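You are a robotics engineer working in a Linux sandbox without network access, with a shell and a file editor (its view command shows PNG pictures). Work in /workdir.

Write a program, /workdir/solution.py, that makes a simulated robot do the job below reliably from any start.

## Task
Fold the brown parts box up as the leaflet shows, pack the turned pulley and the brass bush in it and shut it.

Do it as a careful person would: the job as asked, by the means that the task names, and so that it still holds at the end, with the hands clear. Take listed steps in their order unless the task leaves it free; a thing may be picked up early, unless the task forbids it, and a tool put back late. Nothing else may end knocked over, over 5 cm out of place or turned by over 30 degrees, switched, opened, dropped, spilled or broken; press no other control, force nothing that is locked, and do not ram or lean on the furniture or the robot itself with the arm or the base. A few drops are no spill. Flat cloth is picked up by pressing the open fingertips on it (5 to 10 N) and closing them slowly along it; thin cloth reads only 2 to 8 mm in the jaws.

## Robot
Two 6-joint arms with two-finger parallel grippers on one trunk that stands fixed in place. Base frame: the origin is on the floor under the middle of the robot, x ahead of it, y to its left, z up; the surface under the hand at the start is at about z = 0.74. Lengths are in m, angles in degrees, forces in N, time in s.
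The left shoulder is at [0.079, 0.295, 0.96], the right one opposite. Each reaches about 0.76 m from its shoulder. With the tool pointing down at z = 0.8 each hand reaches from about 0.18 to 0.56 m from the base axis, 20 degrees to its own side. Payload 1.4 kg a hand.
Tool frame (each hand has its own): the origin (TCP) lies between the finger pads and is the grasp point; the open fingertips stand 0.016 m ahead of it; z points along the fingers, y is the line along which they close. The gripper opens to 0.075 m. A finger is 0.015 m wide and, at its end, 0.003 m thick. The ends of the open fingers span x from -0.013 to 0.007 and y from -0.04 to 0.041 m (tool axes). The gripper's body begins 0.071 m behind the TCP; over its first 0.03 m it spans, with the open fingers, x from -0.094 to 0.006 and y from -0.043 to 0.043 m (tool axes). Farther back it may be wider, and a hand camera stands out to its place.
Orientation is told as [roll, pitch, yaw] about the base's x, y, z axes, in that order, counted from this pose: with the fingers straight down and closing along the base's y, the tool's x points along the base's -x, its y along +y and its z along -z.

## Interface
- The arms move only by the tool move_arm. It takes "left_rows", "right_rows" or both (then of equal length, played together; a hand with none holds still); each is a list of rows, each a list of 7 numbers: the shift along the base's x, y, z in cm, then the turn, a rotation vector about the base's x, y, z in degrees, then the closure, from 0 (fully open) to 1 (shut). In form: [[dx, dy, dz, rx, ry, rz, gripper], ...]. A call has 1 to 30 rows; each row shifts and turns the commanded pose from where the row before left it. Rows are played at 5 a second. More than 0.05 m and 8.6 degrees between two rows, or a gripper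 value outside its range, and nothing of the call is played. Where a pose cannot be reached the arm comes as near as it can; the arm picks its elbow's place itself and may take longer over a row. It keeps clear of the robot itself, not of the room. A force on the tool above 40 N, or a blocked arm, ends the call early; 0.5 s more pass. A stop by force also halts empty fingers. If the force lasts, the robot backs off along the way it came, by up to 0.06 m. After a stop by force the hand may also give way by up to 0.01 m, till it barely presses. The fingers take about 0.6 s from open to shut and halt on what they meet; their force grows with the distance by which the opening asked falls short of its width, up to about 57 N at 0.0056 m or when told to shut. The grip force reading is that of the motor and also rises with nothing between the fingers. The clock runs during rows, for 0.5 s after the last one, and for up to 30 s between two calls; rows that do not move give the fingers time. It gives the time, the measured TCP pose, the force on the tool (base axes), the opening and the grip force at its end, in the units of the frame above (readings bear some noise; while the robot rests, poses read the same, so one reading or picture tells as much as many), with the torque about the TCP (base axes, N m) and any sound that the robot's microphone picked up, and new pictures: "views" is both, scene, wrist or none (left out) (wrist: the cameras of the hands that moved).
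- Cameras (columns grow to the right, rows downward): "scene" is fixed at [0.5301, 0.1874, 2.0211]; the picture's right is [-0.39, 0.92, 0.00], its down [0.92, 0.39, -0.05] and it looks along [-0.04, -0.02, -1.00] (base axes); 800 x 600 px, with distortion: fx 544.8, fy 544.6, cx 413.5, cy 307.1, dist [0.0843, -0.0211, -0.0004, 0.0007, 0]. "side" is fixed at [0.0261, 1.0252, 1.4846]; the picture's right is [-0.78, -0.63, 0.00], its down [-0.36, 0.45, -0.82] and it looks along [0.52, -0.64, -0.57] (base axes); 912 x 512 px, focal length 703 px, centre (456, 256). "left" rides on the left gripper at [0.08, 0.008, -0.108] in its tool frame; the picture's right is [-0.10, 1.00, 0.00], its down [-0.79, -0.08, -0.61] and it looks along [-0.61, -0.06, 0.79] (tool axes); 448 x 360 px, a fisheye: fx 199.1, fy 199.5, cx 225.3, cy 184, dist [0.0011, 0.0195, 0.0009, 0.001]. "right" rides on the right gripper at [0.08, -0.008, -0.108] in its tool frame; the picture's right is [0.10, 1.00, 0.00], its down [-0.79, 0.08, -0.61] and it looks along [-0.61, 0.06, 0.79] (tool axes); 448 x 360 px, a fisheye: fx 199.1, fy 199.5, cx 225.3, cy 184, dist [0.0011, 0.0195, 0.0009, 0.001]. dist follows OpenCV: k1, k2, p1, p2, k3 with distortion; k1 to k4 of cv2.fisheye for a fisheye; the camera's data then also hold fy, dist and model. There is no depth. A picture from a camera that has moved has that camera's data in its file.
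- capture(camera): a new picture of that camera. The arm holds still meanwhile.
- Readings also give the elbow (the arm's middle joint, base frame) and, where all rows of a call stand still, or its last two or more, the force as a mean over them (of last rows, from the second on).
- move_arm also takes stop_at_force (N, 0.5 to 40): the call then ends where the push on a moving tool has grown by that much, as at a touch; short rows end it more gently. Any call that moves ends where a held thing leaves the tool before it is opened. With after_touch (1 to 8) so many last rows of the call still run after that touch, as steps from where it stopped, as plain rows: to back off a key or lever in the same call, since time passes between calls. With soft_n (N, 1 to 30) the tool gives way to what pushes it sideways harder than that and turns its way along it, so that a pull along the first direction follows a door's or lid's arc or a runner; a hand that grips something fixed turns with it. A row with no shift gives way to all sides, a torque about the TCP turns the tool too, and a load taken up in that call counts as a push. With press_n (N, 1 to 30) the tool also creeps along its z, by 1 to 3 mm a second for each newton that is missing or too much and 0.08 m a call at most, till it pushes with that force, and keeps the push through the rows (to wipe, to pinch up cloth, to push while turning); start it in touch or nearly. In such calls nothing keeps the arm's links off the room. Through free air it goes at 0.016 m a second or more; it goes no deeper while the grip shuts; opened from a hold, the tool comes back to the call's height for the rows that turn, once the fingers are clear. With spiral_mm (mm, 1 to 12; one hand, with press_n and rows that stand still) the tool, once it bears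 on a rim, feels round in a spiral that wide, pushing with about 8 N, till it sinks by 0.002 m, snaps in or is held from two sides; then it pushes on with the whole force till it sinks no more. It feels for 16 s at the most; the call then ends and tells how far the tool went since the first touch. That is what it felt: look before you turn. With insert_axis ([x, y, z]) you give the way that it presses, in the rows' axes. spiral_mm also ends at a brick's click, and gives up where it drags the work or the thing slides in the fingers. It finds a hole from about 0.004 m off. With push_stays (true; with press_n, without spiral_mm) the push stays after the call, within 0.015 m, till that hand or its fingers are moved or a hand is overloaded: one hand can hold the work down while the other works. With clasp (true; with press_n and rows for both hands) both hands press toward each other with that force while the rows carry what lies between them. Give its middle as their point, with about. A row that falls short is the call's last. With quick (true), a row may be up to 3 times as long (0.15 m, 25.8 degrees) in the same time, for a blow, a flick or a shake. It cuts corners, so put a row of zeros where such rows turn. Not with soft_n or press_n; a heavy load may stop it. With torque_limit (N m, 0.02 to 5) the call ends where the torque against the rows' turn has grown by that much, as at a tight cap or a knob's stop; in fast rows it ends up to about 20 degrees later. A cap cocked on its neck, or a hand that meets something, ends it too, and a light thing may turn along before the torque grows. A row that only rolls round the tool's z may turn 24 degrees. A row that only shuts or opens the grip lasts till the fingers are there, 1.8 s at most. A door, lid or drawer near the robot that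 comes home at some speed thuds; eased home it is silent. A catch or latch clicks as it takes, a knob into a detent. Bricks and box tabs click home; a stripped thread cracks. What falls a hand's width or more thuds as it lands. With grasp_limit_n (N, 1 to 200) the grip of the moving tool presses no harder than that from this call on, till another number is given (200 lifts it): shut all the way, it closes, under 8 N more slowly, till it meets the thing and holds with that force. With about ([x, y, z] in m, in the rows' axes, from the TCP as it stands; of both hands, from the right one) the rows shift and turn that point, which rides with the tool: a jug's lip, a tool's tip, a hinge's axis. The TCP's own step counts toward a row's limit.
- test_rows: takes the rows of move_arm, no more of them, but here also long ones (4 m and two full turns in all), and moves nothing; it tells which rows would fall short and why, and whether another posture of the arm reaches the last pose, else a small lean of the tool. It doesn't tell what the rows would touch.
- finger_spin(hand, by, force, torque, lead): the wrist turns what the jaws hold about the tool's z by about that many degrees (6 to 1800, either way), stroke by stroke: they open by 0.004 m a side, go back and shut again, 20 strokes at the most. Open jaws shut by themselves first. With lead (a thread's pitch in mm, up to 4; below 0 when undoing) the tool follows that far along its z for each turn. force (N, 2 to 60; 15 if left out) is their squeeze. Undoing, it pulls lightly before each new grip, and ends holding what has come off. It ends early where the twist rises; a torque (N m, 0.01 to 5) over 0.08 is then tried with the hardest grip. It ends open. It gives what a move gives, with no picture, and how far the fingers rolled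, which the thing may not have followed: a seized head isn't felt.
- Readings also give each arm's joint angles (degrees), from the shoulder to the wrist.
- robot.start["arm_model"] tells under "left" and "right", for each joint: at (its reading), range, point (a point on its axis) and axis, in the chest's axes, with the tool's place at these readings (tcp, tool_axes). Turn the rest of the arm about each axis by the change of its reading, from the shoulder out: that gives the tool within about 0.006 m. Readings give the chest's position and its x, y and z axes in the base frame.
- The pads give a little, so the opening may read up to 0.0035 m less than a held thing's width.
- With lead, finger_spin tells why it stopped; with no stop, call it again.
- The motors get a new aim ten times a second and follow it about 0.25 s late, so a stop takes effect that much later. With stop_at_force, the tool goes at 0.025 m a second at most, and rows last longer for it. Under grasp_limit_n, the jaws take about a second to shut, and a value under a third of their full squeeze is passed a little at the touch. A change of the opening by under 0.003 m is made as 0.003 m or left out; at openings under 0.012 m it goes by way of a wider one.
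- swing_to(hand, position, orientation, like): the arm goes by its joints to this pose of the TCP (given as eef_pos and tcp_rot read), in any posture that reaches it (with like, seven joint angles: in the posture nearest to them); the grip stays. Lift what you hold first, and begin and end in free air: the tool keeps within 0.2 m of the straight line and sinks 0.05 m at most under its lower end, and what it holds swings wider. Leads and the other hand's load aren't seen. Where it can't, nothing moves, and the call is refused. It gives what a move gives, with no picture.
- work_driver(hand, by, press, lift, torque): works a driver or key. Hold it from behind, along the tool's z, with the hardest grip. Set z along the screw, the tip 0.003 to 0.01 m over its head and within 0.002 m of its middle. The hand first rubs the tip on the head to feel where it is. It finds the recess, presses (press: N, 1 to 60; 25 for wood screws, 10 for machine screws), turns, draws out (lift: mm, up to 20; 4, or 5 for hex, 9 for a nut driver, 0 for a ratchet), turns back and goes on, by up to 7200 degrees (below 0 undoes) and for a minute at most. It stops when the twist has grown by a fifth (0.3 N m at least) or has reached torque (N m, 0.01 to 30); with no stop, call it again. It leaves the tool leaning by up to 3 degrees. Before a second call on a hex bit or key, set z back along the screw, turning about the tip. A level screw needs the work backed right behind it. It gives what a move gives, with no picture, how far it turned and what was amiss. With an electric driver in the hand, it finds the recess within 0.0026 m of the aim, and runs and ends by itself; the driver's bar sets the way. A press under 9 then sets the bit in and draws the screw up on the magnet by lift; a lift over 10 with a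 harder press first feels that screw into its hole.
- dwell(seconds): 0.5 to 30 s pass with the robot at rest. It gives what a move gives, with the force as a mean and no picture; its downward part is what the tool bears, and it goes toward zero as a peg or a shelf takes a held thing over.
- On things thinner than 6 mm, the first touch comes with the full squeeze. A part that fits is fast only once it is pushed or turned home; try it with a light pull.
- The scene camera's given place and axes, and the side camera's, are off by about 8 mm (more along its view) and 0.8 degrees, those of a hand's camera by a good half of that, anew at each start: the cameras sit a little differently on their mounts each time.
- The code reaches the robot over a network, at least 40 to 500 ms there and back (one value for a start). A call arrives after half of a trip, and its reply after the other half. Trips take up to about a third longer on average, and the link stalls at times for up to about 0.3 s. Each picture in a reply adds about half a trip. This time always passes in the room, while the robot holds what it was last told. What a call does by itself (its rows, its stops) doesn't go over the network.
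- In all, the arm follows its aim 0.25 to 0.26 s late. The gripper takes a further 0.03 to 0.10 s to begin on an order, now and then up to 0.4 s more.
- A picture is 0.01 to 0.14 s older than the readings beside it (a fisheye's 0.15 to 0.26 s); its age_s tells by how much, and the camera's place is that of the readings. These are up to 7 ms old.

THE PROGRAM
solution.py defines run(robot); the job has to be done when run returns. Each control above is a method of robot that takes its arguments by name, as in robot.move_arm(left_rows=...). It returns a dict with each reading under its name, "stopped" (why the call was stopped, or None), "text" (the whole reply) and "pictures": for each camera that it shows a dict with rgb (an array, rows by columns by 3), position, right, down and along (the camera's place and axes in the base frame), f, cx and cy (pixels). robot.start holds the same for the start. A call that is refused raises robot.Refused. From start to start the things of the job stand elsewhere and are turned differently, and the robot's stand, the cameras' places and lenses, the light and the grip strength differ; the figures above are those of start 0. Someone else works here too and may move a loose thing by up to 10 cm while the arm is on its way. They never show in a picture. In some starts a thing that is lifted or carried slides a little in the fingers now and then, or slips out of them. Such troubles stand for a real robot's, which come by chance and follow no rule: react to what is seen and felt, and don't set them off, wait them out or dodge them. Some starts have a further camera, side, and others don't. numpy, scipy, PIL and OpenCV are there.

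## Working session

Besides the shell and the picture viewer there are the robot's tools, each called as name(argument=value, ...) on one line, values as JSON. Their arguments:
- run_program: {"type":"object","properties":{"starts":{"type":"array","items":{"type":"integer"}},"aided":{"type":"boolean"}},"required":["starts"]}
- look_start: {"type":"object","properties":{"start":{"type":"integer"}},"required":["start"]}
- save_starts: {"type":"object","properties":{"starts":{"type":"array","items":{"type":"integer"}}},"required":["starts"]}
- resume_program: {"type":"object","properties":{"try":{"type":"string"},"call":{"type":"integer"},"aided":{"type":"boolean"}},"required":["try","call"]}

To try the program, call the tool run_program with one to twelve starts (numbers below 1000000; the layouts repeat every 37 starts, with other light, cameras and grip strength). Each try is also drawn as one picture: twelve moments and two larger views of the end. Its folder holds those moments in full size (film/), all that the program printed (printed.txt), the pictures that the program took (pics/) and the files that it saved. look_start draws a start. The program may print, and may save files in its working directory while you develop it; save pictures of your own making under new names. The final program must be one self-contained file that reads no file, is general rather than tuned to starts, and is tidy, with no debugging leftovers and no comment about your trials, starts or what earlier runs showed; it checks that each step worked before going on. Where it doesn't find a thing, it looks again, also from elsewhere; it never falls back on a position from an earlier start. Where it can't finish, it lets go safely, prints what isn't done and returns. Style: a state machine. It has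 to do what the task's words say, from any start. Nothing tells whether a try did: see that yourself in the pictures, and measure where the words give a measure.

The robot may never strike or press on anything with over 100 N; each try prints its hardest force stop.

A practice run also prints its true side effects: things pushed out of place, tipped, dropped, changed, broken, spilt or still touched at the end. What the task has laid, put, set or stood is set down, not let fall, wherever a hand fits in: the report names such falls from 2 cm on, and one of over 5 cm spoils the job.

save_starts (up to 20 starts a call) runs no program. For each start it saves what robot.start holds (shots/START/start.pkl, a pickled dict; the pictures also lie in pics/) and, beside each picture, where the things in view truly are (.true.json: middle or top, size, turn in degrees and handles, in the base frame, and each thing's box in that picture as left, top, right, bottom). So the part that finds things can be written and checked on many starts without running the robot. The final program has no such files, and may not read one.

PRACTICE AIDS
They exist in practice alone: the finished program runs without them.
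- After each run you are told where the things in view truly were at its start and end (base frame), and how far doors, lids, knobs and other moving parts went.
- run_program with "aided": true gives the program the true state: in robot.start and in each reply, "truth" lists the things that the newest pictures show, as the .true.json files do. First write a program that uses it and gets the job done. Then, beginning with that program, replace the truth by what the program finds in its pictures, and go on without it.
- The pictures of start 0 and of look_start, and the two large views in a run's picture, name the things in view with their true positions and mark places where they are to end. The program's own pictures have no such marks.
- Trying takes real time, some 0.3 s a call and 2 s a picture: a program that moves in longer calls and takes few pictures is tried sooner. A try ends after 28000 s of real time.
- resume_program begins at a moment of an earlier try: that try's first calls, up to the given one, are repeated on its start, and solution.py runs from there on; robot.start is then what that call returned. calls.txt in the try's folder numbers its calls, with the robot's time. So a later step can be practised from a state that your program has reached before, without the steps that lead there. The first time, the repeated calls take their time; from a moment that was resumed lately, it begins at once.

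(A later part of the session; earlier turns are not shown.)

```bash
cd /workdir && cat src/h_hands.py
```

```text
# ---------------------------------------------------------------- looking and handling

class Hands:
    """What the robot can do at the box and with the parts."""

    def __init__(self, robot):
        self.room = Room()
        self.rig = Rig(robot, self.room)
        self.arms = self.rig.arms
        self.box = Tracker(self.arms)
        self.planner = self.station = None
        self.parts, self.packed, self.near_misses = {}, {}, Counter()

    def go(self, hand, *poses, **options):
        self.rig.move(hand, [in_world(self.box.place, pose) for pose in poses], **options)

    def in_box(self, at):
        return (at - vec(*self.box.place[:2])) @ about_z(self.box.place[2])

    def reaches(self, hand, pose):
        return self.rig.margin_of(hand, in_world(self.box.place, pose)) > -4

    def tip(self, hand, point=TIP):
        return self.in_box(self.arms[hand].measured(point).at)

    def view(self, hand):
        return View(self.rig.picture(hand), self.arms[hand], View.AHEAD[self.room.on_table(View.AHEAD) > 10])

    def fly(self, hand, pose, rest=0):
        self.mind_the_box()
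        self.rig.fly(hand, pose, rest)

    def park(self, *hands):
        self.mind_the_box()
        for hand in hands:
            self.rig.park(hand)

    def mind_the_box(self):
        if self.box.place is not None:
            self.rig.clutter = np.vstack([self.box.points(), *(at + 20 * Z for at in self.parts.values())])

    def viewpoint(self, hand, at, tilts=(0, 15, 30), spin=0, lean=0):
        """The pose nearest to a world point that the hand can take."""
        arm = self.arms[hand]
        for near in sorted(at + grid(span(160, 32), span(224, 32), [0]), key=lambda near: norm(near - at)):
            for tilt in tilts:
                pose = outward(arm, near, tilt, spin, lean, 0)
                if self.rig.margin_of(hand, pose) > 15 and self.rig.apart(hand, pose) > 30:
                    return pose
        raise NoWay(f'the {hand} hand has no room to look')

    def look(self, hand, guesses=({},), at=vec(0, 30, 150)):
        """Finds the box from above a point of it, else from other places, else anywhere on the table."""
        views = []
        for shift in (0, 0, 0), (-60, 0, 50), (0, 0, 110):
            target = placed(self.box.place, [at])[0] + shift
            self.fly(hand, self.viewpoint(hand, np.maximum(target, (0, -np.inf, self.box.points()[:, 2].max() + 50))), 3)
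            views.append(self.view(hand))
            if self.box.locate(views[-1], guesses):
                return
        last = self.box.place
        for self.box.place in self.box.search(views + [View(self.rig.picture('scene'))]):
            if any(self.box.locate(view, guesses) for view in views):
                return
        self.box.place = last
        raise Setback('the box does not show as expected')

    def above(self, hand, pose, height):
        """A world pose raised by a height, or by less where the arm's reach ends."""
        heights = np.linspace(height, .6 * height, 5)
        return raised(pose, max(heights, key=lambda z: min(self.rig.margin_of(hand, raised(pose, z)), 3)))

    def approach(self, hand, pose, height=100, guesses=({},)):
        """Goes above a pose at the box and makes sure that the box is still in its place, unless it is being held."""
        before = self.box.place
        pose = self.above(hand, in_world(before, pose), height)
        self.fly(hand, pose, 3)
        if not self.box.locate(self.view(hand), guesses) and self.tip(other(hand))[2] > WALL_TOP + 10:
            self.look(hand)
            self.fly(hand, pose)
        if distance(self.box.place, before) > 25:
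            raise Setback('the box has been moved')

    def hold(self, hand, pose, force=-18 * Z, height=100, guesses=({},)):
        self.approach(hand, pose, height, guesses)
        self.go(hand, raised(pose, 10, step=20), pose._replace(step=5), pose._replace(force=force), rest=1)
        if norm((self.tip(hand) - pose.at) * (.5, .5, 1)) > 14:
            raise Setback(f'the {hand} hand has no hold on the box')

    def withdraw(self, hand, length=70):
        """Takes the force off and draws the fingers back the way they point, or up if there is no room for that."""
        pose = self.arms[hand].aimed()
        ends = (pose._replace(at=pose.at + length * way, step=15) for way in (-pose.turn[:, 2], Z))
        self.rig.move(hand, [pose, max(ends, key=lambda end: min(self.rig.margin_of(hand, end), -8))])

    def let_go(self, hand):
        self.withdraw(hand)
        self.park(hand)

    # -------- moving the box

    def push_blank(self, goal):
        (hand, tilt, spin), way, after = self.planner.push(self.box.place, goal, list(self.parts.values()))
        poses = [outward(self.arms[hand], at, tilt, spin, opening=0)._replace(force=-2.5 * Z, step=10) for at in way]
        before = self.box.place
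        self.park(other(hand))
        self.fly(hand, self.above(hand, poses[0], 100), 3)
        if self.box.locate(self.view(hand), calibrate=True) and distance(self.box.place, before) > 12:
            return
        self.rig.move(hand, [raised(poses[0], 12, step=20), raised(poses[0], 0, step=5), *poses], rest=1)
        back = poses[-1]._replace(at=way[-1] + 8 * (way[-2] - way[-1]) / norm(way[-2] - way[-1]))
        self.rig.move(hand, [raised(back, 0), self.above(hand, back, 50)])
        self.box.place, self.box.anchor = after, None
        self.look(hand)

    def carry_box(self, goal):
        hand, sx, flip, places = self.planner.carry(self.box.place, goal)
        self.park(other(hand))
        self.approach(hand, wall_pinch(sx, flip, 40), 80)
        self.go(hand, wall_pinch(sx, flip, 40))
        self.pinch_card(hand, wall_pinch(sx, flip))
        self.rig.move(hand, [in_world(place, wall_pinch(sx, flip, lift=1)) for place in places[1:]], rest=2)
        self.box.place = places[-1]
        self.go(hand, wall_pinch(sx, flip, 25))
        self.rig.move(hand, [self.above(hand, in_world(self.box.place, wall_pinch(sx, flip, 25)), 60)])
        self.look(hand)

    def pinch_card(self, hand, pose):
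        self.go(hand, pose, rest=3)
        if not 1 < self.arms[hand].opening < 4.5:
            raise Setback(f'the {hand} hand has missed the card')

    def bring_to(self, station):
        """Pushes the flat blank, or carries the box by a side, to where both hands can do a stage's work."""
        self.station = None
        for _ in range(14):
            if self.planner.suits(station, self.box.place, self.near_misses[station]):
                self.station = station
                return
            self.near_misses[station] += distance(self.box.place, self.planner.places[station]) < 70
            walled = all(self.box.angles.get(fold.name, 0) > 70 for fold in SIDES.values())
            (self.carry_box if walled else self.push_blank)(self.planner.places[station])
        raise Setback('the box does not get to its place')

    # -------- folding

    def poke(self, hand, fold, top, push, grow=0):
        """Lifts a flat panel by its cut edge till the crease keeps it a little off the table."""
        self.go(hand, fold.beyond(11, 12, step=20), fold.beyond(7, 0), fold.beyond(7, 0, force=-3 * Z),
                fold.beyond(0, 0, force=-3 * Z - 2 * fold.out), fold.beyond(0, 0, force=-4 * Z - push * fold.out))
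        lead = reached = 0
        for goal in top / 2, top * .8, *[top] * 5:
            poses = [fold.poke(angle, np.interp(angle, [33, 48], [push, 7]), min(1.5, angle / 15) + lead, grow)
                     for angle in sweep(reached, goal, 4)[1:]]
            self.go(hand, *poses, rest=1)
            at = self.tip(hand, poses[-1].point)
            radius, angle = fold.polar(at)
            if radius < fold.length - 15:
                self.go(hand, fold.pose(at + 2 * Z, fold.POKE_LEAN), fold.beyond(25, at[2] + 2, step=12))
                return False
            if angle > top - 2:
                break
            lead, reached = lead + .08 * (goal - angle), goal
        self.rig.wait(4)
        self.go(hand, fold.poke(top, 3, 0, grow), fold.poke(.75 * top, 2, 0, grow), fold.poke(.5 * top, 1, 0, grow),
                fold.beyond(25, .7 * fold.length * sin(top), step=12))
        return angle > top - 10

    def fold_over(self, hand, fold):
        """Folds a panel from where it is far enough over to spring back to its place, and looks at the result."""
        start = self.box.angles.get(fold.name, 0)
        self.park(hand)
        self.hold(other(hand), fold.holder, fold.holding)
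        if start < 25:
            self.approach(hand, fold.beyond(10, 0))
            any(self.poke(hand, fold, 33, fold.thrust + more) for more in (0, 2, 4))
            self.go(hand, fold.beyond(9, 7, fold.lean, step=10), fold.beyond(7, 0, fold.lean, -3 * Z), rest=1)
            start, error = 9, Z * np.clip(self.tip(hand, fold.push(0).point)[2] - .3, -3, 3)
            entry = [fold.beyond(6, 1, fold.lean), fold.push(start, load=0)]
        else:
            entry, error = [fold.push(start, load=0, gap=15)], 0
            self.approach(hand, entry[0], 60)
        angles = np.r_[np.arange(start, 40, 6), np.arange(max(start, 40), fold.end, 8), fold.end]
        self.go(hand, *(pose._replace(at=pose.at + error) for pose in entry + [fold.push(angle, start) for angle in angles]),
                rest=1)
        self.rig.wait(8)
        self.go(hand, *(fold.push(angle, load=0) for angle in np.linspace(fold.end, .6 * fold.end - 14, 6)))
        self.box.angles[fold.name] = springs_back_to(fold.end)
        self.withdraw(hand)
        self.withdraw(other(hand))
        watcher = other(hand) if fold.end > 120 else hand
        self.park(other(watcher))
        self.look(watcher, between({fold.name: (0, 112)}), fold.hinge - 70 * fold.out + 150 * Z)
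        return self.box.angles[fold.name]

    def turn_ear(self, sx, sy):
        """Pinches an ear and turns it past its place, with a new grip if the wrist's range ends; looks at the result."""
        hand, name, holder = SIDE_NAME[sx], ear_name(sx, sy), ear_holder(sx, sy)
        guesses = between({name: (-40, 104)}, 8)
        self.park(hand)
        self.hold(other(hand), holder, -8 * Z, guesses=guesses)
        while (start := self.box.angles[name]) < EAR_IN:
            angles = sweep(start, 148 if sy > 0 else 140, 4)
            counts = {flip: np.cumprod([self.reaches(hand, ear_pinch(sx, sy, angle, flip)) for angle in angles]).sum()
                      for flip in (1, -1)}
            flip = max(counts, key=counts.get)
            end = angles[max(counts[flip] - 1, 0)]
            rest = springs_back_to(end)
            if rest < start + 5:
                raise Setback(f'the {hand} hand cannot turn the {name}')
            self.approach(hand, ear_pinch(sx, sy, start, flip, 45), 75)
            self.go(hand, ear_pinch(sx, sy, start, flip, 45))
            self.go(other(hand), holder._replace(force=-18 * Z))
            self.pinch_card(hand, ear_pinch(sx, sy, start, flip))
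            self.go(hand, *(ear_pinch(sx, sy, angle, flip) for angle in sweep(start, end, 7)), rest=1)
            self.rig.wait(8)
            self.box.angles[name] = rest
            self.go(hand, *(ear_pinch(sx, sy, angle, flip) for angle in sweep(end, rest, 7)),
                    ear_pinch(sx, sy, rest, flip, side=92))
            self.go(hand, ear_pinch(sx, sy, rest, flip, 25, side=90))
            self.go(other(hand), holder)
            self.go(hand, ear_pinch(sx, sy, rest, flip, 25, 50, side=90))
        self.withdraw(other(hand))
        self.park(hand)
        self.approach(other(hand), holder, guesses=guesses)
        return self.box.angles[name]

    # -------- the parts

    def spot_part(self, view, part, middle, reach):
        """The part's place if it shows clearly in this view."""
        def allowed(points):
            return (self.room.on_table(points) > 5) & (self.room.from_leaflet(points) > 30)

        at, clarity = find_part(view, part, middle, reach, allowed)
        return at if clarity > .37 else None

    def find(self, part):
        """Looks for a part where it was last seen, then over the table's right half and the box."""
        spots = [self.parts[part.name]] if part.name in self.parts else []
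        self.park('left')
        for at in spots + [vec(350, -250), vec(520, -200), vec(400, 0), vec(280, -100)]:
            self.fly('right', self.viewpoint('right', at + Z * max(150, self.box.points()[:, 2].max() + 40)), 3)
            found = self.spot_part(self.view('right'), part, at, 170)
            if found is not None:
                self.parts[part.name] = found
                return found
        self.parts.pop(part.name, None)
        raise Setback(f'the {part.name} is nowhere to be seen')

    def inside(self, at):
        return bool(np.all(abs(self.in_box(at)[:2]) < (75, 45)))

    def grip_in_box(self, part):
        """The pose, if there is one, in which the fingers fit between a part, the walls and the other part."""
        at, opening = self.in_box(self.parts[part.name]), part.flange + 10
        for heading, room in (0, 54 - abs(at[1] - 2)), (90, 88 - abs(at[0])):
            pose = part_in_box(part, at, heading=heading)._replace(opening=opening)
            tips = at + np.outer((-.5, .5), pose.turn[:, 1] * opening)
            if room > opening / 2 + 17 and all(norm(tips - taken).min() > 36 for taken in self.packed.values()):
                return in_world(self.box.place, pose)
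        return None

    def grip_for(self, part, tilts):
        """The first tilt with which the open fingers reach a part, and the pose that is clearest of other things."""
        at = self.parts[part.name]
        if self.inside(at) and (pose := self.grip_in_box(part)):
            return PACKING_TILT, pose
        others = np.vstack([self.box.points(), *(place for name, place in self.parts.items() if name != part.name)])
        for tilt in tilts:
            poses = [Pose(at + part.grip * Z, pointing(azimuth(self.arms['right'], at) + spin, tilt=tilt), FULL_OPENING, step=8)
                     for spin in (0, 25, -25, 50, -50, 80, -80)]
            poses = [pose for pose in poses if min(self.rig.margin_of('right', raised(pose, z)) for z in (0, 60)) > 5]
            if poses:
                return tilt, max(poses, key=lambda pose: min(45, *(
                    norm(others - pose.at - y * pose.turn[:, 1]).min() for y in (-42, 42))))
        raise Setback(f'the {part.name} is out of reach')

    def come_down(self, pose, height):
        """Stops above a world pose, and gives the pose to aim at in order to arrive there."""
        above = raised(pose, height, step=12)
        self.rig.move('right', [above], rest=1)
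        return shifted(pose, *np.clip(above.at - self.arms['right'].measured().at, -5, 5) * (1, 1, 0))

    def pick(self, part, tilts):
        self.find(part)
        for _ in range(4):
            tilt, pose = self.grip_for(part, tilts)
            self.fly('right', raised(pose, 60), 3)
            found = self.spot_part(self.view('right'), part, pose.at, 130)
            if found is not None and norm(found - self.parts[part.name]) < 9:
                break
            self.find(part)
        else:
            raise Setback(f'the {part.name} does not stay in its place')
        pose = self.come_down(pose, 20)
        self.rig.move('right', [pose], rest=1)
        self.rig.move('right', [pose._replace(opening=0)], rest=4, grasp_limit_n=20)
        self.rig.move('right', [pose._replace(opening=0)], rest=1, grasp_limit_n=200)
        if abs(self.arms['right'].opening - part.width) > 5 and abs(self.arms['right'].opening - part.flange) > 3:
            raise Setback(f'the fingers have missed the {part.name}')
        self.rig.carrying = True
        del self.parts[part.name]
        return tilt, pose._replace(opening=0)

    def set_down(self, part, start, end, height):
        """Carries the held part from one world pose to another at a height, and lets it go there."""
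        arm = self.arms['right']
        self.rig.move('right', [raised(start, height, step=15)])
        self.rig.move('right', [raised(end, height + start.at[2] - end.at[2], step=25)], rest=1)
        if arm.opening < part.width - 8:
            raise Dropped(f'the {part.name} has slipped out of the fingers')
        end = self.come_down(end, 15)
        self.rig.move('right', [end._replace(force=-1.5 * Z, step=4)], rest=1)
        self.rig.carrying = False
        opening = arm.opening + 12
        self.rig.move('right', [end._replace(opening=opening)], rest=2)
        self.rig.move('right', [raised(end, height, opening=opening, step=15)])
        self.parts[part.name] = end.at * (1, 1, 0)

    def put_aside(self, part, area):
        tilt, start = self.pick(part, (PACKING_TILT, 5, 25, -10, 35, -20, -28))
        spot = self.planner.spot(area, start.at, tilt, self.parts.values())
        self.set_down(part, start, outward(self.arms['right'], spot + part.grip * Z, tilt, opening=0), 30)
```

```bash
cd /workdir && cat src/j_job.py src/f_poses.py
```

```text
# ---------------------------------------------------------------- the job

class Job(Hands):
    """A state machine: each state does one step, checks it and names the next state. After a setback the hands
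    back off and the state begins again from what is seen."""

    TRIES = 5
    GOALS = {'survey': 'the box is not folded, the parts are not packed and the box is not shut',
             'pack': 'the parts are not both packed and the box is not shut',
             'shut': 'the box is not shut'}
    CALIBRATION = ((0, 0, 130, 0, 0, 0), (-40, 40, 90, -15, 50, 15), (-40, -40, 70, 20, 70, -15), (30, 0, 60, 25, -20, 25),
                   (0, 50, 60, -10, -70, -25), (-60, -40, 60, 15, -50, 0), (0, 0, 60, 30, 0, -25))

    def __init__(self, robot):
        super().__init__(robot)
        self.views = [View(robot.start['pictures'][hand], self.arms[hand]) for hand in HANDS]
        self.setbacks, self.undone = Counter(), self.GOALS['survey']

    def run(self, state='survey'):
        while state != 'done':
            self.undone = self.GOALS.get(state, self.undone)
            try:
                state = self.enter(state)
            except (Setback, self.rig.robot.Refused) as setback:
                print(f'{state}: {setback}')
                self.setbacks[state] += 1
                self.back_off()
                if isinstance(setback, NoWay) and self.station and self.setbacks[state] > 1:
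                    self.planner.shun(self.station, self.box.place)
                if self.setbacks[state] >= self.TRIES:
                    print(f'Stopped at the step "{state}": {self.undone}.')
                    return
        print('The box is folded, packed and shut.')

    def enter(self, state):
        return getattr(self, state)()

    def back_off(self):
        """Lets go of everything and takes the hands out of the way."""
        for hand, arm in self.arms.items():
            if self.rig.carrying and hand == 'right' and arm.opening > 20:
                with suppress(Setback):
                    pose = arm.measured()
                    self.rig.move(hand, [raised(pose, 4 - pose.at[2], opening=0, step=5)], stop_at_force=8)
        self.rig.carrying = False
        for hand, arm in self.arms.items():
            with suppress(Setback):
                pose = arm.measured()
                opening = pose.opening + 14 if arm.aim.opening < pose.opening - .8 else pose.opening
                self.rig.move(hand, [pose._replace(opening=min(opening, FULL_OPENING))], rest=3, grasp_limit_n=200)
        low = [hand for hand, arm in self.arms.items() if arm.aimed().at[2] < 160]
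        for step, waiting in (self.withdraw, low), (self.park, list(HANDS)):
            for hand in HANDS * 2:
                if hand in waiting:
                    with suppress(Setback):
                        step(hand)
                        waiting.remove(hand)

    # -------- getting ready

    def survey(self):
        """Looks at the table from high up and finds the flat blank."""
        def lookout(arm, heading, radius):
            return outward(arm, vec(*arm.root[:2], 290) + about_z(heading)[:, 0] * radius, 16, opening=0)

        for hand, arm in self.arms.items():
            self.rig.move(hand, [lookout(arm, azimuth(arm, arm.aimed().at), 260)])
        for heading, radius in (20, 200), (-35, 220):
            for side, (hand, arm) in zip((1, -1), self.arms.items()):
                self.rig.fly(hand, lookout(arm, side * heading, radius), 3)
                self.views.append(self.view(hand))
        for self.box.place in self.box.search(self.views + [View(self.rig.picture('scene'))]):
            if sum(self.box.locate(view.refresh(), calibrate=True) for view in self.views[::-1]) >= 2:
                self.room.draw([view.refresh() for view in self.views], self.box.place)
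                return 'calibrate'
        self.box.place = None
        raise Setback('the flat blank is nowhere to be seen')

    def study_blank(self, rounds):
        """Looks at the flat blank in many postures, from which the arms' errors follow."""
        for hand in HANDS:
            side = 1 if hand == 'left' else -1
            self.park(other(hand))
            for x, y, z, tilt, spin, lean in rounds:
                at = vec(*self.box.place[:2]) + (x, side * (y + 30), z)
                with suppress(NoWay):
                    self.fly(hand, self.viewpoint(hand, at, (tilt, tilt + 12), side * spin, side * lean), 3)
                    self.views.append(self.view(hand))
                    self.box.locate(self.views[-1], calibrate=True)
            if self.box.lessons[hand] < 3:
                raise Setback(f'the {hand} camera does not see the blank well')

    def calibrate(self):
        self.study_blank(self.CALIBRATION[:4])
        self.room.draw([view.refresh() for view in self.views], self.box.place)
        self.planner = Planner(self.rig, self.room)
        return 'clear'

    def clear(self):
        """Finds the parts and sets them down where the folding won't sweep them away."""
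        for part in PARTS:
            seen = (self.spot_part(view, part, vec(400, -120), 280) for view in self.views[::-1] if view.arm.hand == 'right')
            if part.name not in self.parts and (at := next((at for at in seen if at is not None), None)) is not None:
                self.parts[part.name] = at
        area = self.planner.work_area(self.box.place)
        for part in PARTS:
            at = self.parts[part.name] if part.name in self.parts else self.find(part)
            if area.query(at)[0] < 60 or self.planner.reach('right', at, PACKING_TILT) < 10:
                self.put_aside(part, area)
        return 'place'

    def place(self):
        self.park('right')
        self.look('left')
        self.bring_to('sides')
        self.study_blank(self.CALIBRATION[1:])
        return 'sides'

    # -------- the leaflet's steps

    def sides(self):
        for hand, fold in SIDES.items():
            if self.box.angles.get(fold.name, 0) < 81:
                self.bring_to('sides')
                if self.fold_over(hand, fold) < 81:
                    raise Setback(f'the {fold.name} does not stand')
                self.box.angles.update({f'{hand} {end} ear': -20 for end in END_NAME.values()})
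        return 'ears'

    def ears(self):
        for ear in EARS:
            name = ear_name(*ear)
            if self.box.angles[name] < EAR_IN:
                self.bring_to(name)
                if self.turn_ear(*ear) < EAR_IN - 15:
                    raise Setback(f'the {name} has sprung back')
        self.park(*HANDS)
        return 'front_wall'

    def front_angles(self):
        """The angles of the front wall, and of the inner wall against it."""
        wall, top, inner = (self.box.angles.get(name, 0) for name in ROLLED)
        return wall, top + inner

    def look_at_front(self):
        guesses = [dict(zip(ROLLED, (wall, min(bend, 45), max(bend - 45, 0))))
                   for wall in range(0, 90, 10) for bend in range(0, 130, 15)]
        self.look('right', guesses + [ROLLED], vec(-70, -110, 150))
        return self.front_angles()

    def front_wall(self):
        """Lifts the front wall and the inner wall off the table, so that the jaws get round them."""
        self.bring_to('front')
        self.park('right')
        self.hold('left', INNER_WALL.holder, INNER_WALL.holding)
        if self.front_angles()[1] < 25:
            self.approach('right', INNER_WALL.beyond(10, 0))
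            self.poke('right', INNER_WALL, INNER_WALL.end, INNER_WALL.thrust, 4)
            self.box.angles['wall top'] = 41
            if self.look_at_front()[1] < 25:
                raise Setback('the inner wall is still flat')
        wall = self.front_angles()[0]
        if wall < 35:
            fold = FRONT_WALL
            self.fly('right', self.above('right', in_world(self.box.place, FRONT_START), 88))
            self.go('right', FRONT_START, rest=1)
            if wall < 10:
                self.go('right', *CURL, rest=1)
                self.rig.wait(5)
            self.go('right', fold.beyond(25, 15, fold.lean, step=10), fold.beyond(15, 2, fold.lean), rest=1)
            self.go('right', fold.beyond(0, 2, fold.lean),
                    *(fold.push(angle, 14) for angle in np.linspace(14, fold.end, 10)), rest=1)
            self.rig.wait(8)
            self.go('right', fold.push(70, 14, 0), fold.push(55, 14, 0), fold.push(45, 14, 0, 15), fold.beyond(30, 45, fold.lean))
            self.box.angles['front wall'] = springs_back_to(86)
            if self.look_at_front()[0] < 35:
                raise Setback('the front wall does not stay up')
        self.withdraw('left')
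        return 'roll'

    def roll(self):
        """Rolls the inner wall over the ears and presses its tabs into their slots."""
        self.bring_to('front')
        self.hold('left', ROLL_HOLDER)
        if self.box.angles['front wall'] < 80:
            entry = roll(35, 20, 30, 55, load=0)
            self.fly('right', in_world(self.box.place, shifted(entry, 0, -20, 70)))
            self.go('right', entry._replace(step=15), rest=1)
            for pose in ROLL:
                self.go('right', pose)
            self.go('right', astride(28, 28, 3), astride(20, 33, 2), astride(9, 36), rest=1)
            self.box.angles.update(ROLLED)
        else:
            self.approach('right', astride(9, 36), 80)
        seated = any(self.seat_tabs() for _ in range(3))
        self.go('right', astride(90, 24)._replace(step=15))
        self.let_go('left')
        if self.look_at_front()[0] < 80 or not seated:
            raise Setback('the tabs have not clicked home')
        self.box.angles.update(ROLLED)
        return 'wings'

    def seat_tabs(self):
        """A hard pinch drags the tabs to their slots; a light one lets the rear pad take the inner wall down."""
        self.rig.heard = ''
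        for opening in 30, 26, 22, 18, 14, 8, 0:
            self.go('right', astride(9, opening), rest=3)
        self.press_down((8, 18))
        self.go('right', astride(22, 24), rest=1)
        self.go('right', astride(22, 0), rest=5, grasp_limit_n=10)
        self.press_down((5, 10, 14, 18, 22) if self.arms['right'].opening < 12 else ())
        return 'click' in self.rig.heard

    def press_down(self, forces):
        """Pushes the pinched wall down till both tabs click, and opens the jaws."""
        for force in forces:
            if self.rig.heard.count('click') < 2 and self.tip('right')[2] > 6:
                self.go('right', astride(self.tip('right')[2] - 2, 0, force=-force * Z), rest=2)
        height = self.tip('right')[2]
        self.go('right', astride(height, 0), rest=1)
        self.go('right', astride(height, 24), rest=2, grasp_limit_n=200)

    def wings(self):
        """The lid's wings and flap are creased while the lid still lies on the table, which backs them."""
        for hand, fold in WINGS.items():
            if self.box.angles.get(fold.name, 0) < 86:
                self.bring_to('wings')
                if self.fold_over(hand, fold) < 86:
                    raise Setback(f'the {fold.name} does not stand')
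        return 'flap'

    def flap(self):
        self.bring_to('lid')
        if self.fold_over('left', FLAP) < 40:
            raise Setback('the flap does not stand')
        return 'back_wall'

    def look_at_lid(self):
        """The angles of the back wall and the lid."""
        self.look('left', between({'back wall': (0, 96), 'lid': (0, 96)}, 8), vec(-120, 80, 200))
        return self.box.angles['back wall'], self.box.angles['lid']

    def hold_wall_top(self):
        self.park('left')
        self.hold('right', TOP_HOLDER, vec(0, 6, -22), 60)

    def raise_back_wall(self):
        """Pushes the lid from behind till the back wall stands."""
        wall, lid = self.box.angles['back wall'], max(0, self.box.angles.get('lid', 0))
        entry = lid_push(wall - 8, lid, gap=5)
        self.fly('left', in_world(self.box.place, shifted(entry, 0, 60, max(0, 80 - entry.at[2]))))
        self.go('left', shifted(entry, 0, 55, 0), entry, rest=1)
        self.go('left', *(lid_push(angle, lid, .7) for angle in sweep(wall, WALL_UP, 10)), rest=1)
        return lid

    def back_wall(self):
        self.bring_to('lid')
        self.hold_wall_top()
        if self.box.angles.get('back wall', 0) + self.box.angles.get('lid', 0) < 12:
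            flap = self.box.angles['flap']
            self.approach('left', flap_pinch(0, flap, 30, 50), 50)
            self.go('left', flap_pinch(0, flap, 30, 50), flap_pinch(0, flap, 30))
            self.pinch_card('left', flap_pinch(0, flap, 0))
            lifts = [flap_pinch(angle, flap, 0) for angle in (10, 20, 26, 35, 43, 50, 55, 60)]
            lifts = [pose for pose in lifts if self.reaches('left', pose)]
            self.go('left', *lifts, rest=1)
            self.rig.wait(6)
            self.go('left', *lifts[:1:-1])
            self.go('left', flap_pinch(26, flap, 30))
            self.go('left', flap_pinch(26, flap, 30, 50))
            self.box.angles['back wall'] = 18
        lid = self.raise_back_wall()
        self.rig.wait(6)
        self.go('left', *(lid_push(angle, lid) for angle in (80, 70, 60, 50)), lid_push(45, lid, gap=25))
        self.box.angles['back wall'] = 42
        self.withdraw('left')
        self.let_go('right')
        if self.look_at_lid()[0] < 30:
            raise Setback('the back wall does not stay up')
        return 'pack'

    def pack(self):
        """Sets the parts down in the box. One that has slipped into it is taken up again if the fingers fit."""
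        self.box.foreign = .2
        for part in PARTS:
            if part.name not in self.packed:
                self.bring_to('lid')
                self.park('left')
                self.look('right')
                at = self.find(part)
                if not self.inside(at) and self.planner.reach('right', at, PACKING_TILT) < 5:
                    self.put_aside(part, cKDTree(self.box.points() * (1, 1, 0)))
                if not self.inside(at) or self.grip_in_box(part):
                    tilt, start = self.pick(part, (PACKING_TILT, 5, 22))
                    slot = -part.slot if any(taken @ part.slot > 0 for taken in self.packed.values()) else part.slot
                    self.set_down(part, start, in_world(self.box.place, part_in_box(part, slot, tilt)), 80)
                    if not self.inside(self.find(part)):
                        raise Setback(f'the {part.name} is not in the box')
                self.packed[part.name] = self.in_box(self.parts.pop(part.name))
        return 'shut'

    def shut(self):
        """The left hand brings the lid over and then backs the box; the right one tucks the flap in."""
        self.park('right')
        self.look_at_lid()
        self.bring_to('lid')
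        self.hold_wall_top()
        lid = self.raise_back_wall()
        self.box.angles.update({'back wall': 60, 'lid': max(lid, 45)})
        self.go('left', *(lid_push(WALL_UP, angle, 1.5) for angle in np.linspace(lid, max(lid, 40), 5)), rest=1)
        self.go('right', TOP_HOLDER, shifted(TOP_HOLDER, 0, -4, 5), OFF_THE_TOP)
        self.go('left', *(lid_push(90, angle, 1.5) for angle in (48, 55, 60)), rest=1)
        flap = self.box.angles['flap']
        self.go('right', BEFORE_TUCK, Tuck(55, flap).front_only(38, 58, 20),
                Tuck(55, flap).front_only(38, 58), Tuck(55, max(68, flap + 8)).front_only(38, 58), rest=1)
        self.go('left', lid_push(90, 60, gap=20), lid_push(90, 60)._replace(at=vec(0, 100, 125)),
                BACKSTOP._replace(at=vec(0, 100, 70)), BACKSTOP._replace(at=vec(0, 85, 6), step=20),
                raised(BACKSTOP, 3, step=8), BACKSTOP._replace(step=5), BACKSTOP._replace(force=-15 * Z), rest=1)
        self.tuck()
        self.go('left', BACKSTOP._replace(at=vec(0, 88, 2)), BACKSTOP._replace(at=vec(0, 135, 50)))
        self.rig.wait(8)
        self.withdraw('right')
        self.box.angles.update({'back wall': 89, 'lid': 91, 'flap': 88})
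        self.park('right')
        return 'check'

    def tuck(self):
        correction = np.zeros(3)
        bending = [Tuck(lid, flap).front_only(lean, opening) for lid, flap, lean, opening in (
            (54, 72, 36, 58), (53, 80, 32, 54), (52, 90, 28, 50), (52, 100, 25, 46), (53, 110, 24, 42))]
        lowering = [[Tuck(*angles).both() for angles in stage]
                    for stage in ([(55, 116)], [(59, 116), (63, 116)], [(66, 115), (70, 112)])]
        entering = [[Tuck(72, 108).both()]] + [[Tuck(lid, 90).rear_only(lean, opening, vec(0, *force))] for lid, lean, opening, force in (
            (73, 28, 41, (2, -2)), (75, 22, 43, (1, -3)), (77, 16, 46, (0, -3)), (79, 10, 48, (0, -3)))]
        for number, stage in enumerate([bending, *lowering, *entering]):
            self.go('right', *(pose._replace(at=pose.at + correction) for pose in stage), rest=1)
            lag = stage[-1].at - self.tip('right')
            if number <= len(lowering):
                correction += np.clip(lag * (0, .5, .5), -3, 3)
        if lag[2] < -6:
            raise Setback('the flap has not gone in')
        self.go('right', *(Tuck(lid, 90).rear_only(lean, opening, -force * Z) for lid, lean, opening, force in (
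            (84, 4, 43, 3), (90, 0, 42, 4), (90, 0, 42, 7))), rest=2)

    def check(self):
        if sum(self.look_at_lid()) < 170:
            self.setbacks['shut'] += 1
            if self.setbacks['shut'] < self.TRIES:
                return 'shut'
            raise Setback('the lid does not stay shut')
        self.park(*HANDS)
        return 'done'


def run(robot):
    Job(robot).run()
# ---------------------------------------------------------------- poses at the box, in the box frame

SIDE_NAME = {-1: 'left', 1: 'right'}
END_NAME = {-1: 'front', 1: 'back'}
EARS = (1, -1), (1, 1), (-1, -1), (-1, 1)
WALL_UP, EAR_IN, WALL_TOP, WALL_MIDDLE = 88, 76, 61, -57.5


def pressing(x, y, turn, z=CARD):
    return Pose(vec(x, y, z), turn, 0)


def jaws(front, lean, opening, force=NO_FORCE, step=8):
    """Jaws that open along Y and point toward +Y by `lean`, with the front finger's tip at a point."""
    return Pose(front + vec(0, cos(lean), sin(lean)) * opening / 2, pointing(0, lean, Y), opening, force, step)


def pinch(name, point, along, angles, flip, opening=0, step=15):
    """The pads on both faces of a panel, at a point and pointing in a direction given on the flat blank."""
    R, shift = panel_frame(name, angles)
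    y, z = flip * R[:, 2], R @ along
    return Pose(R @ vec(*point, CARD / 2) + shift, np.column_stack([cross(y, z), y, z]), opening, step=step)


def ear_name(sx, sy):
    return f'{SIDE_NAME[sx]} {END_NAME[sy]} ear'


def ear_pinch(sx, sy, angle, flip, opening=0, lift=0, side=WALL_UP):
    name = ear_name(sx, sy)
    return pinch(name, (sx * (127 + lift), sy * 96.3), -sx * X, {name: angle, PANELS[name].parent: side}, flip, opening)


def ear_holder(sx, sy):
    return pressing(-55 * sx, 12 - 124 * sy, pointing(90 - 90 * sx, tilt=20))


def wall_pinch(sx, flip, opening=0, lift=0):
    name = SIDE_NAME[sx] + ' side'
    return pinch(name, (sx * (128 + lift), 0), -sx * X, {name: 90}, flip, opening)


def flap_pinch(back_wall, flap, opening, out=0):
    angles = {'back wall': back_wall, 'flap': min(flap, 120 - back_wall)}
    along = vec(sin(8), -cos(8))
    return pinch('flap', (vec(22, 263) - out * along)[:2], along, angles, -1, opening, 12)


def lid_push(back_wall, lid, force=0., gap=0):
    """Shut fingers behind the lid, near its far end."""
    angles, turn = {'back wall': back_wall, 'lid': lid}, pointing(0, 38 + .15 * lid, -Y)
    _, along, across = panel_frame('lid', angles)[0].T
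    inward = -turn[:, 2] if back_wall + lid < 52 else along
    at = folded('lid', vec(0, 232.5), angles) - (21 + .15 * lid) * inward - (2 + gap) * across
    drag = along * np.interp(back_wall, [30, 70], [2, 0]) * (force > 0)
    return Pose(np.maximum(at, (-np.inf, -np.inf, 2)), turn, 0, across * force - drag, 14)


class Fold:
    """Poses of one fingertip that raises a panel lying on the table about its hinge."""

    POKE_LEAN = 9

    def __init__(self, name, length, heading, holder, end, lean=25, tilt=0, jam=0, hinge=None, opening=37.6, crease=150,
                 thrust=9):
        self.opening, self.crease, self.thrust = opening, crease, thrust
        self.name, self.length, self.heading, self.holder, self.end = name, length, heading, holder, end
        self.lean, self.tilt, self.jam, self.out = lean, tilt, jam, PANELS[name].out
        self.holding = 3 * self.out - 25 * Z
        self.hinge = vec(*PANELS[name].hinge[:2]) if hinge is None else hinge

    def ray(self, angle):
        return self.out * cos(angle) + Z * sin(angle)

    def polar(self, at):
        return np.hypot((at - self.hinge) @ self.out, at[2]), atan2(at[2], (at - self.hinge) @ self.out)

    def pose(self, at, lean, force=NO_FORCE, step=8, tilt=0):
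        turn = pointing(self.heading, lean, -self.out, tilt)
        return Pose(at, turn, self.opening, force, step, pad_point(turn, self.out, self.opening))

    def beyond(self, distance, height, lean=POKE_LEAN, force=NO_FORCE, step=5):
        return self.pose(self.hinge + self.out * (self.length + distance) + Z * height, lean, force, step)

    def poke(self, angle, push, lift, grow=0):
        """The pad pressed against the cut edge, which it takes along by friction."""
        at = self.hinge + self.ray(angle) * (self.length + grow * angle / 60)
        lean = self.POKE_LEAN - .4 * max(0, angle - 30)
        return self.pose(at, lean, lift * self.ray(angle + 90) - push * self.ray(angle), 6)

    def push(self, angle, start=9, load=1, gap=0):
        """The fingertip under the raised edge, then behind the panel."""
        along, across = self.ray(angle), self.ray(angle + 90)
        under = max(0, self.length * sin(min(start, 14)) - 1) / cos(self.lean)
        depth = np.interp(angle, [40, 80], [under, max(under, 12)])
        clear = CARD / 2 + gap + 3 * max(0, sin(angle - 90 + self.lean))
        at = self.hinge + Z * CARD / 2 + along * self.length - across * clear - depth * self.ray(max(angle, 90 - self.lean))
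        bending = self.crease * np.radians(.4 * angle + 8) / (self.length - depth) * np.clip((angle - start) / 15, 0, 1)
        force = across * (bending + self.jam * max(0, angle - 131)) - along * np.interp(angle, [40, 70, 100], [5, 2, 0])
        return self.pose(at, self.lean, load * force, 8, self.tilt * np.interp(angle, [40, 100], [0, 1]))

    def key_poses(self):
        return [self.beyond(12, 0), self.beyond(8, 0, self.lean), self.push(90), self.push(self.end)]


SIDES = {SIDE_NAME[sx]: Fold(SIDE_NAME[sx] + ' side', 58.2, 90, pressing(-46 * sx, 0, pointing(90, 17, sx * X)), 150,
                             jam=.5) for sx in (-1, 1)}
WINGS = {SIDE_NAME[sx]: Fold(SIDE_NAME[sx] + ' wing', 49.8, 90, pressing(-25 * sx, 180, pointing(90, 28, sx * X, 15)), 162,
                             lean=28, tilt=15) for sx in (-1, 1)}
FLAP = Fold('flap', 50, 0, pressing(0, 152, pointing(0, 25, Y)), 103, thrust=14)
INNER_WALL = Fold('inner wall', 60.6, 0, pressing(-19, 12, pointing(0, 15, -Y)), 85, hinge=vec(0, -123), thrust=11)
FRONT_WALL = Fold('front wall', 60, 0, INNER_WALL.holder, 86, lean=38, opening=0, crease=300)
FRONT_START = FRONT_WALL.beyond(65, 12, FRONT_WALL.lean, step=20)
ROLL_HOLDER = pressing(-25, 100, pointing(0, 15, -Y))
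TOP_HOLDER = pressing(0, WALL_MIDDLE, pointing(0, 38, Y), WALL_TOP)
OFF_THE_TOP = TOP_HOLDER._replace(at=vec(0, -160, 70))
BEFORE_TUCK = Pose(vec(0, -117, 148), TOP_HOLDER.turn, 58, step=25)
BACKSTOP = pressing(0, 62, pointing(0, 26, -Y), 0)


# Shut fingers under the inner wall that lift the front wall off the table with it.
CURL = [FRONT_WALL.pose(vec(0, y, z), FRONT_WALL.lean, vec(0, 3, 1) * load)
        for y, z, load in ((-132, 10, 0), (-127, 23, .5), (-122, 35, 1), (-116, 44, 1))]


def roll(front_wall, bend, lean, opening=None, load=1):
    """Jaws astride the front wall: the rear finger rolls the inner wall over, the front one backs the wall."""
    angles = {'front wall': front_wall, 'wall top': bend / 2, 'inner wall': bend / 2}
    rear = folded('inner wall', vec(10, -161.4), angles)
    opening = opening or min(70, (rear[1] + 64.5) / cos(lean))
    force = panel_frame('inner wall', angles)[0][:, 2] * min(4, bend / 15 + 1) * load
    return jaws(rear - vec(0, cos(lean), sin(lean)) * opening, lean, opening, force, 6)


ROLL = [roll(*row) for row in (
    (50, 35, 30, 55), (60, 48, 30, 55), (68, 62, 30, 55), (74, 76, 30, 55), (80, 88, 30, 55),
    (85, 100, 30), (88, 112, 28), (90, 125, 24), (90, 140, 20), (90, 152, 14), (90, 162, 9), (90, 170, 5))]


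def astride(height, opening, lean=0, force=NO_FORCE):
    """Jaws round the rolled front wall, the front finger against its outside."""
    return Pose(vec(10, -63.5 + max(opening, 11) / 2, height), pointing(0, lean, Y), opening, force, 4)


class Tuck:
    """Open jaws astride the flap's crease: the front tip bends the flap in, the rear one brings the lid down."""

    FLAP_ARM, LID_ARM, LID_LENGTH, LID_TORQUE = 30, 78, 113, 70

    def __init__(self, lid, flap):
        angles, give = {'back wall': 89, 'lid': lid, 'flap': flap}, vec(0, 2)
        self.front = folded('flap', vec(0, 232.5 + self.FLAP_ARM), angles) + give
        self.rear = folded('lid', vec(0, 119.6 + self.LID_ARM), angles) + give
        _, self.along_flap, across_flap = panel_frame('flap', angles)[0].T
        self.across_lid, self.flap = panel_frame('lid', angles)[0][:, 2], flap
        push = np.interp(flap, [55, 70, 95, 120], [0, 55, 95, 105]) / self.FLAP_ARM
        self.on_flap = across_flap * push
        self.lacking = self.LID_TORQUE - push * (self.FLAP_ARM + self.LID_LENGTH * cos(flap))
        self.across_flap = across_flap

    def front_only(self, lean, opening, gap=0):
        force = self.on_flap + self.along_flap * self.lacking / (self.LID_LENGTH * sin(self.flap))
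        return jaws(self.front - gap * self.across_flap, lean, opening, force * (gap == 0))

    def both(self):
        line = self.rear - self.front
        force = self.on_flap + self.across_lid * self.lacking / self.LID_ARM
        return jaws(self.front, atan2(line[2], line[1]), norm(line), force)

    def rear_only(self, lean, opening, force):
        return jaws(self.rear - vec(0, cos(lean), sin(lean)) * opening, lean, opening, force)


def part_in_box(part, at, tilt=PACKING_TILT, heading=0):
    return Pose(at + Z * (CARD + part.grip), pointing(heading, tilt=tilt), step=8)
```

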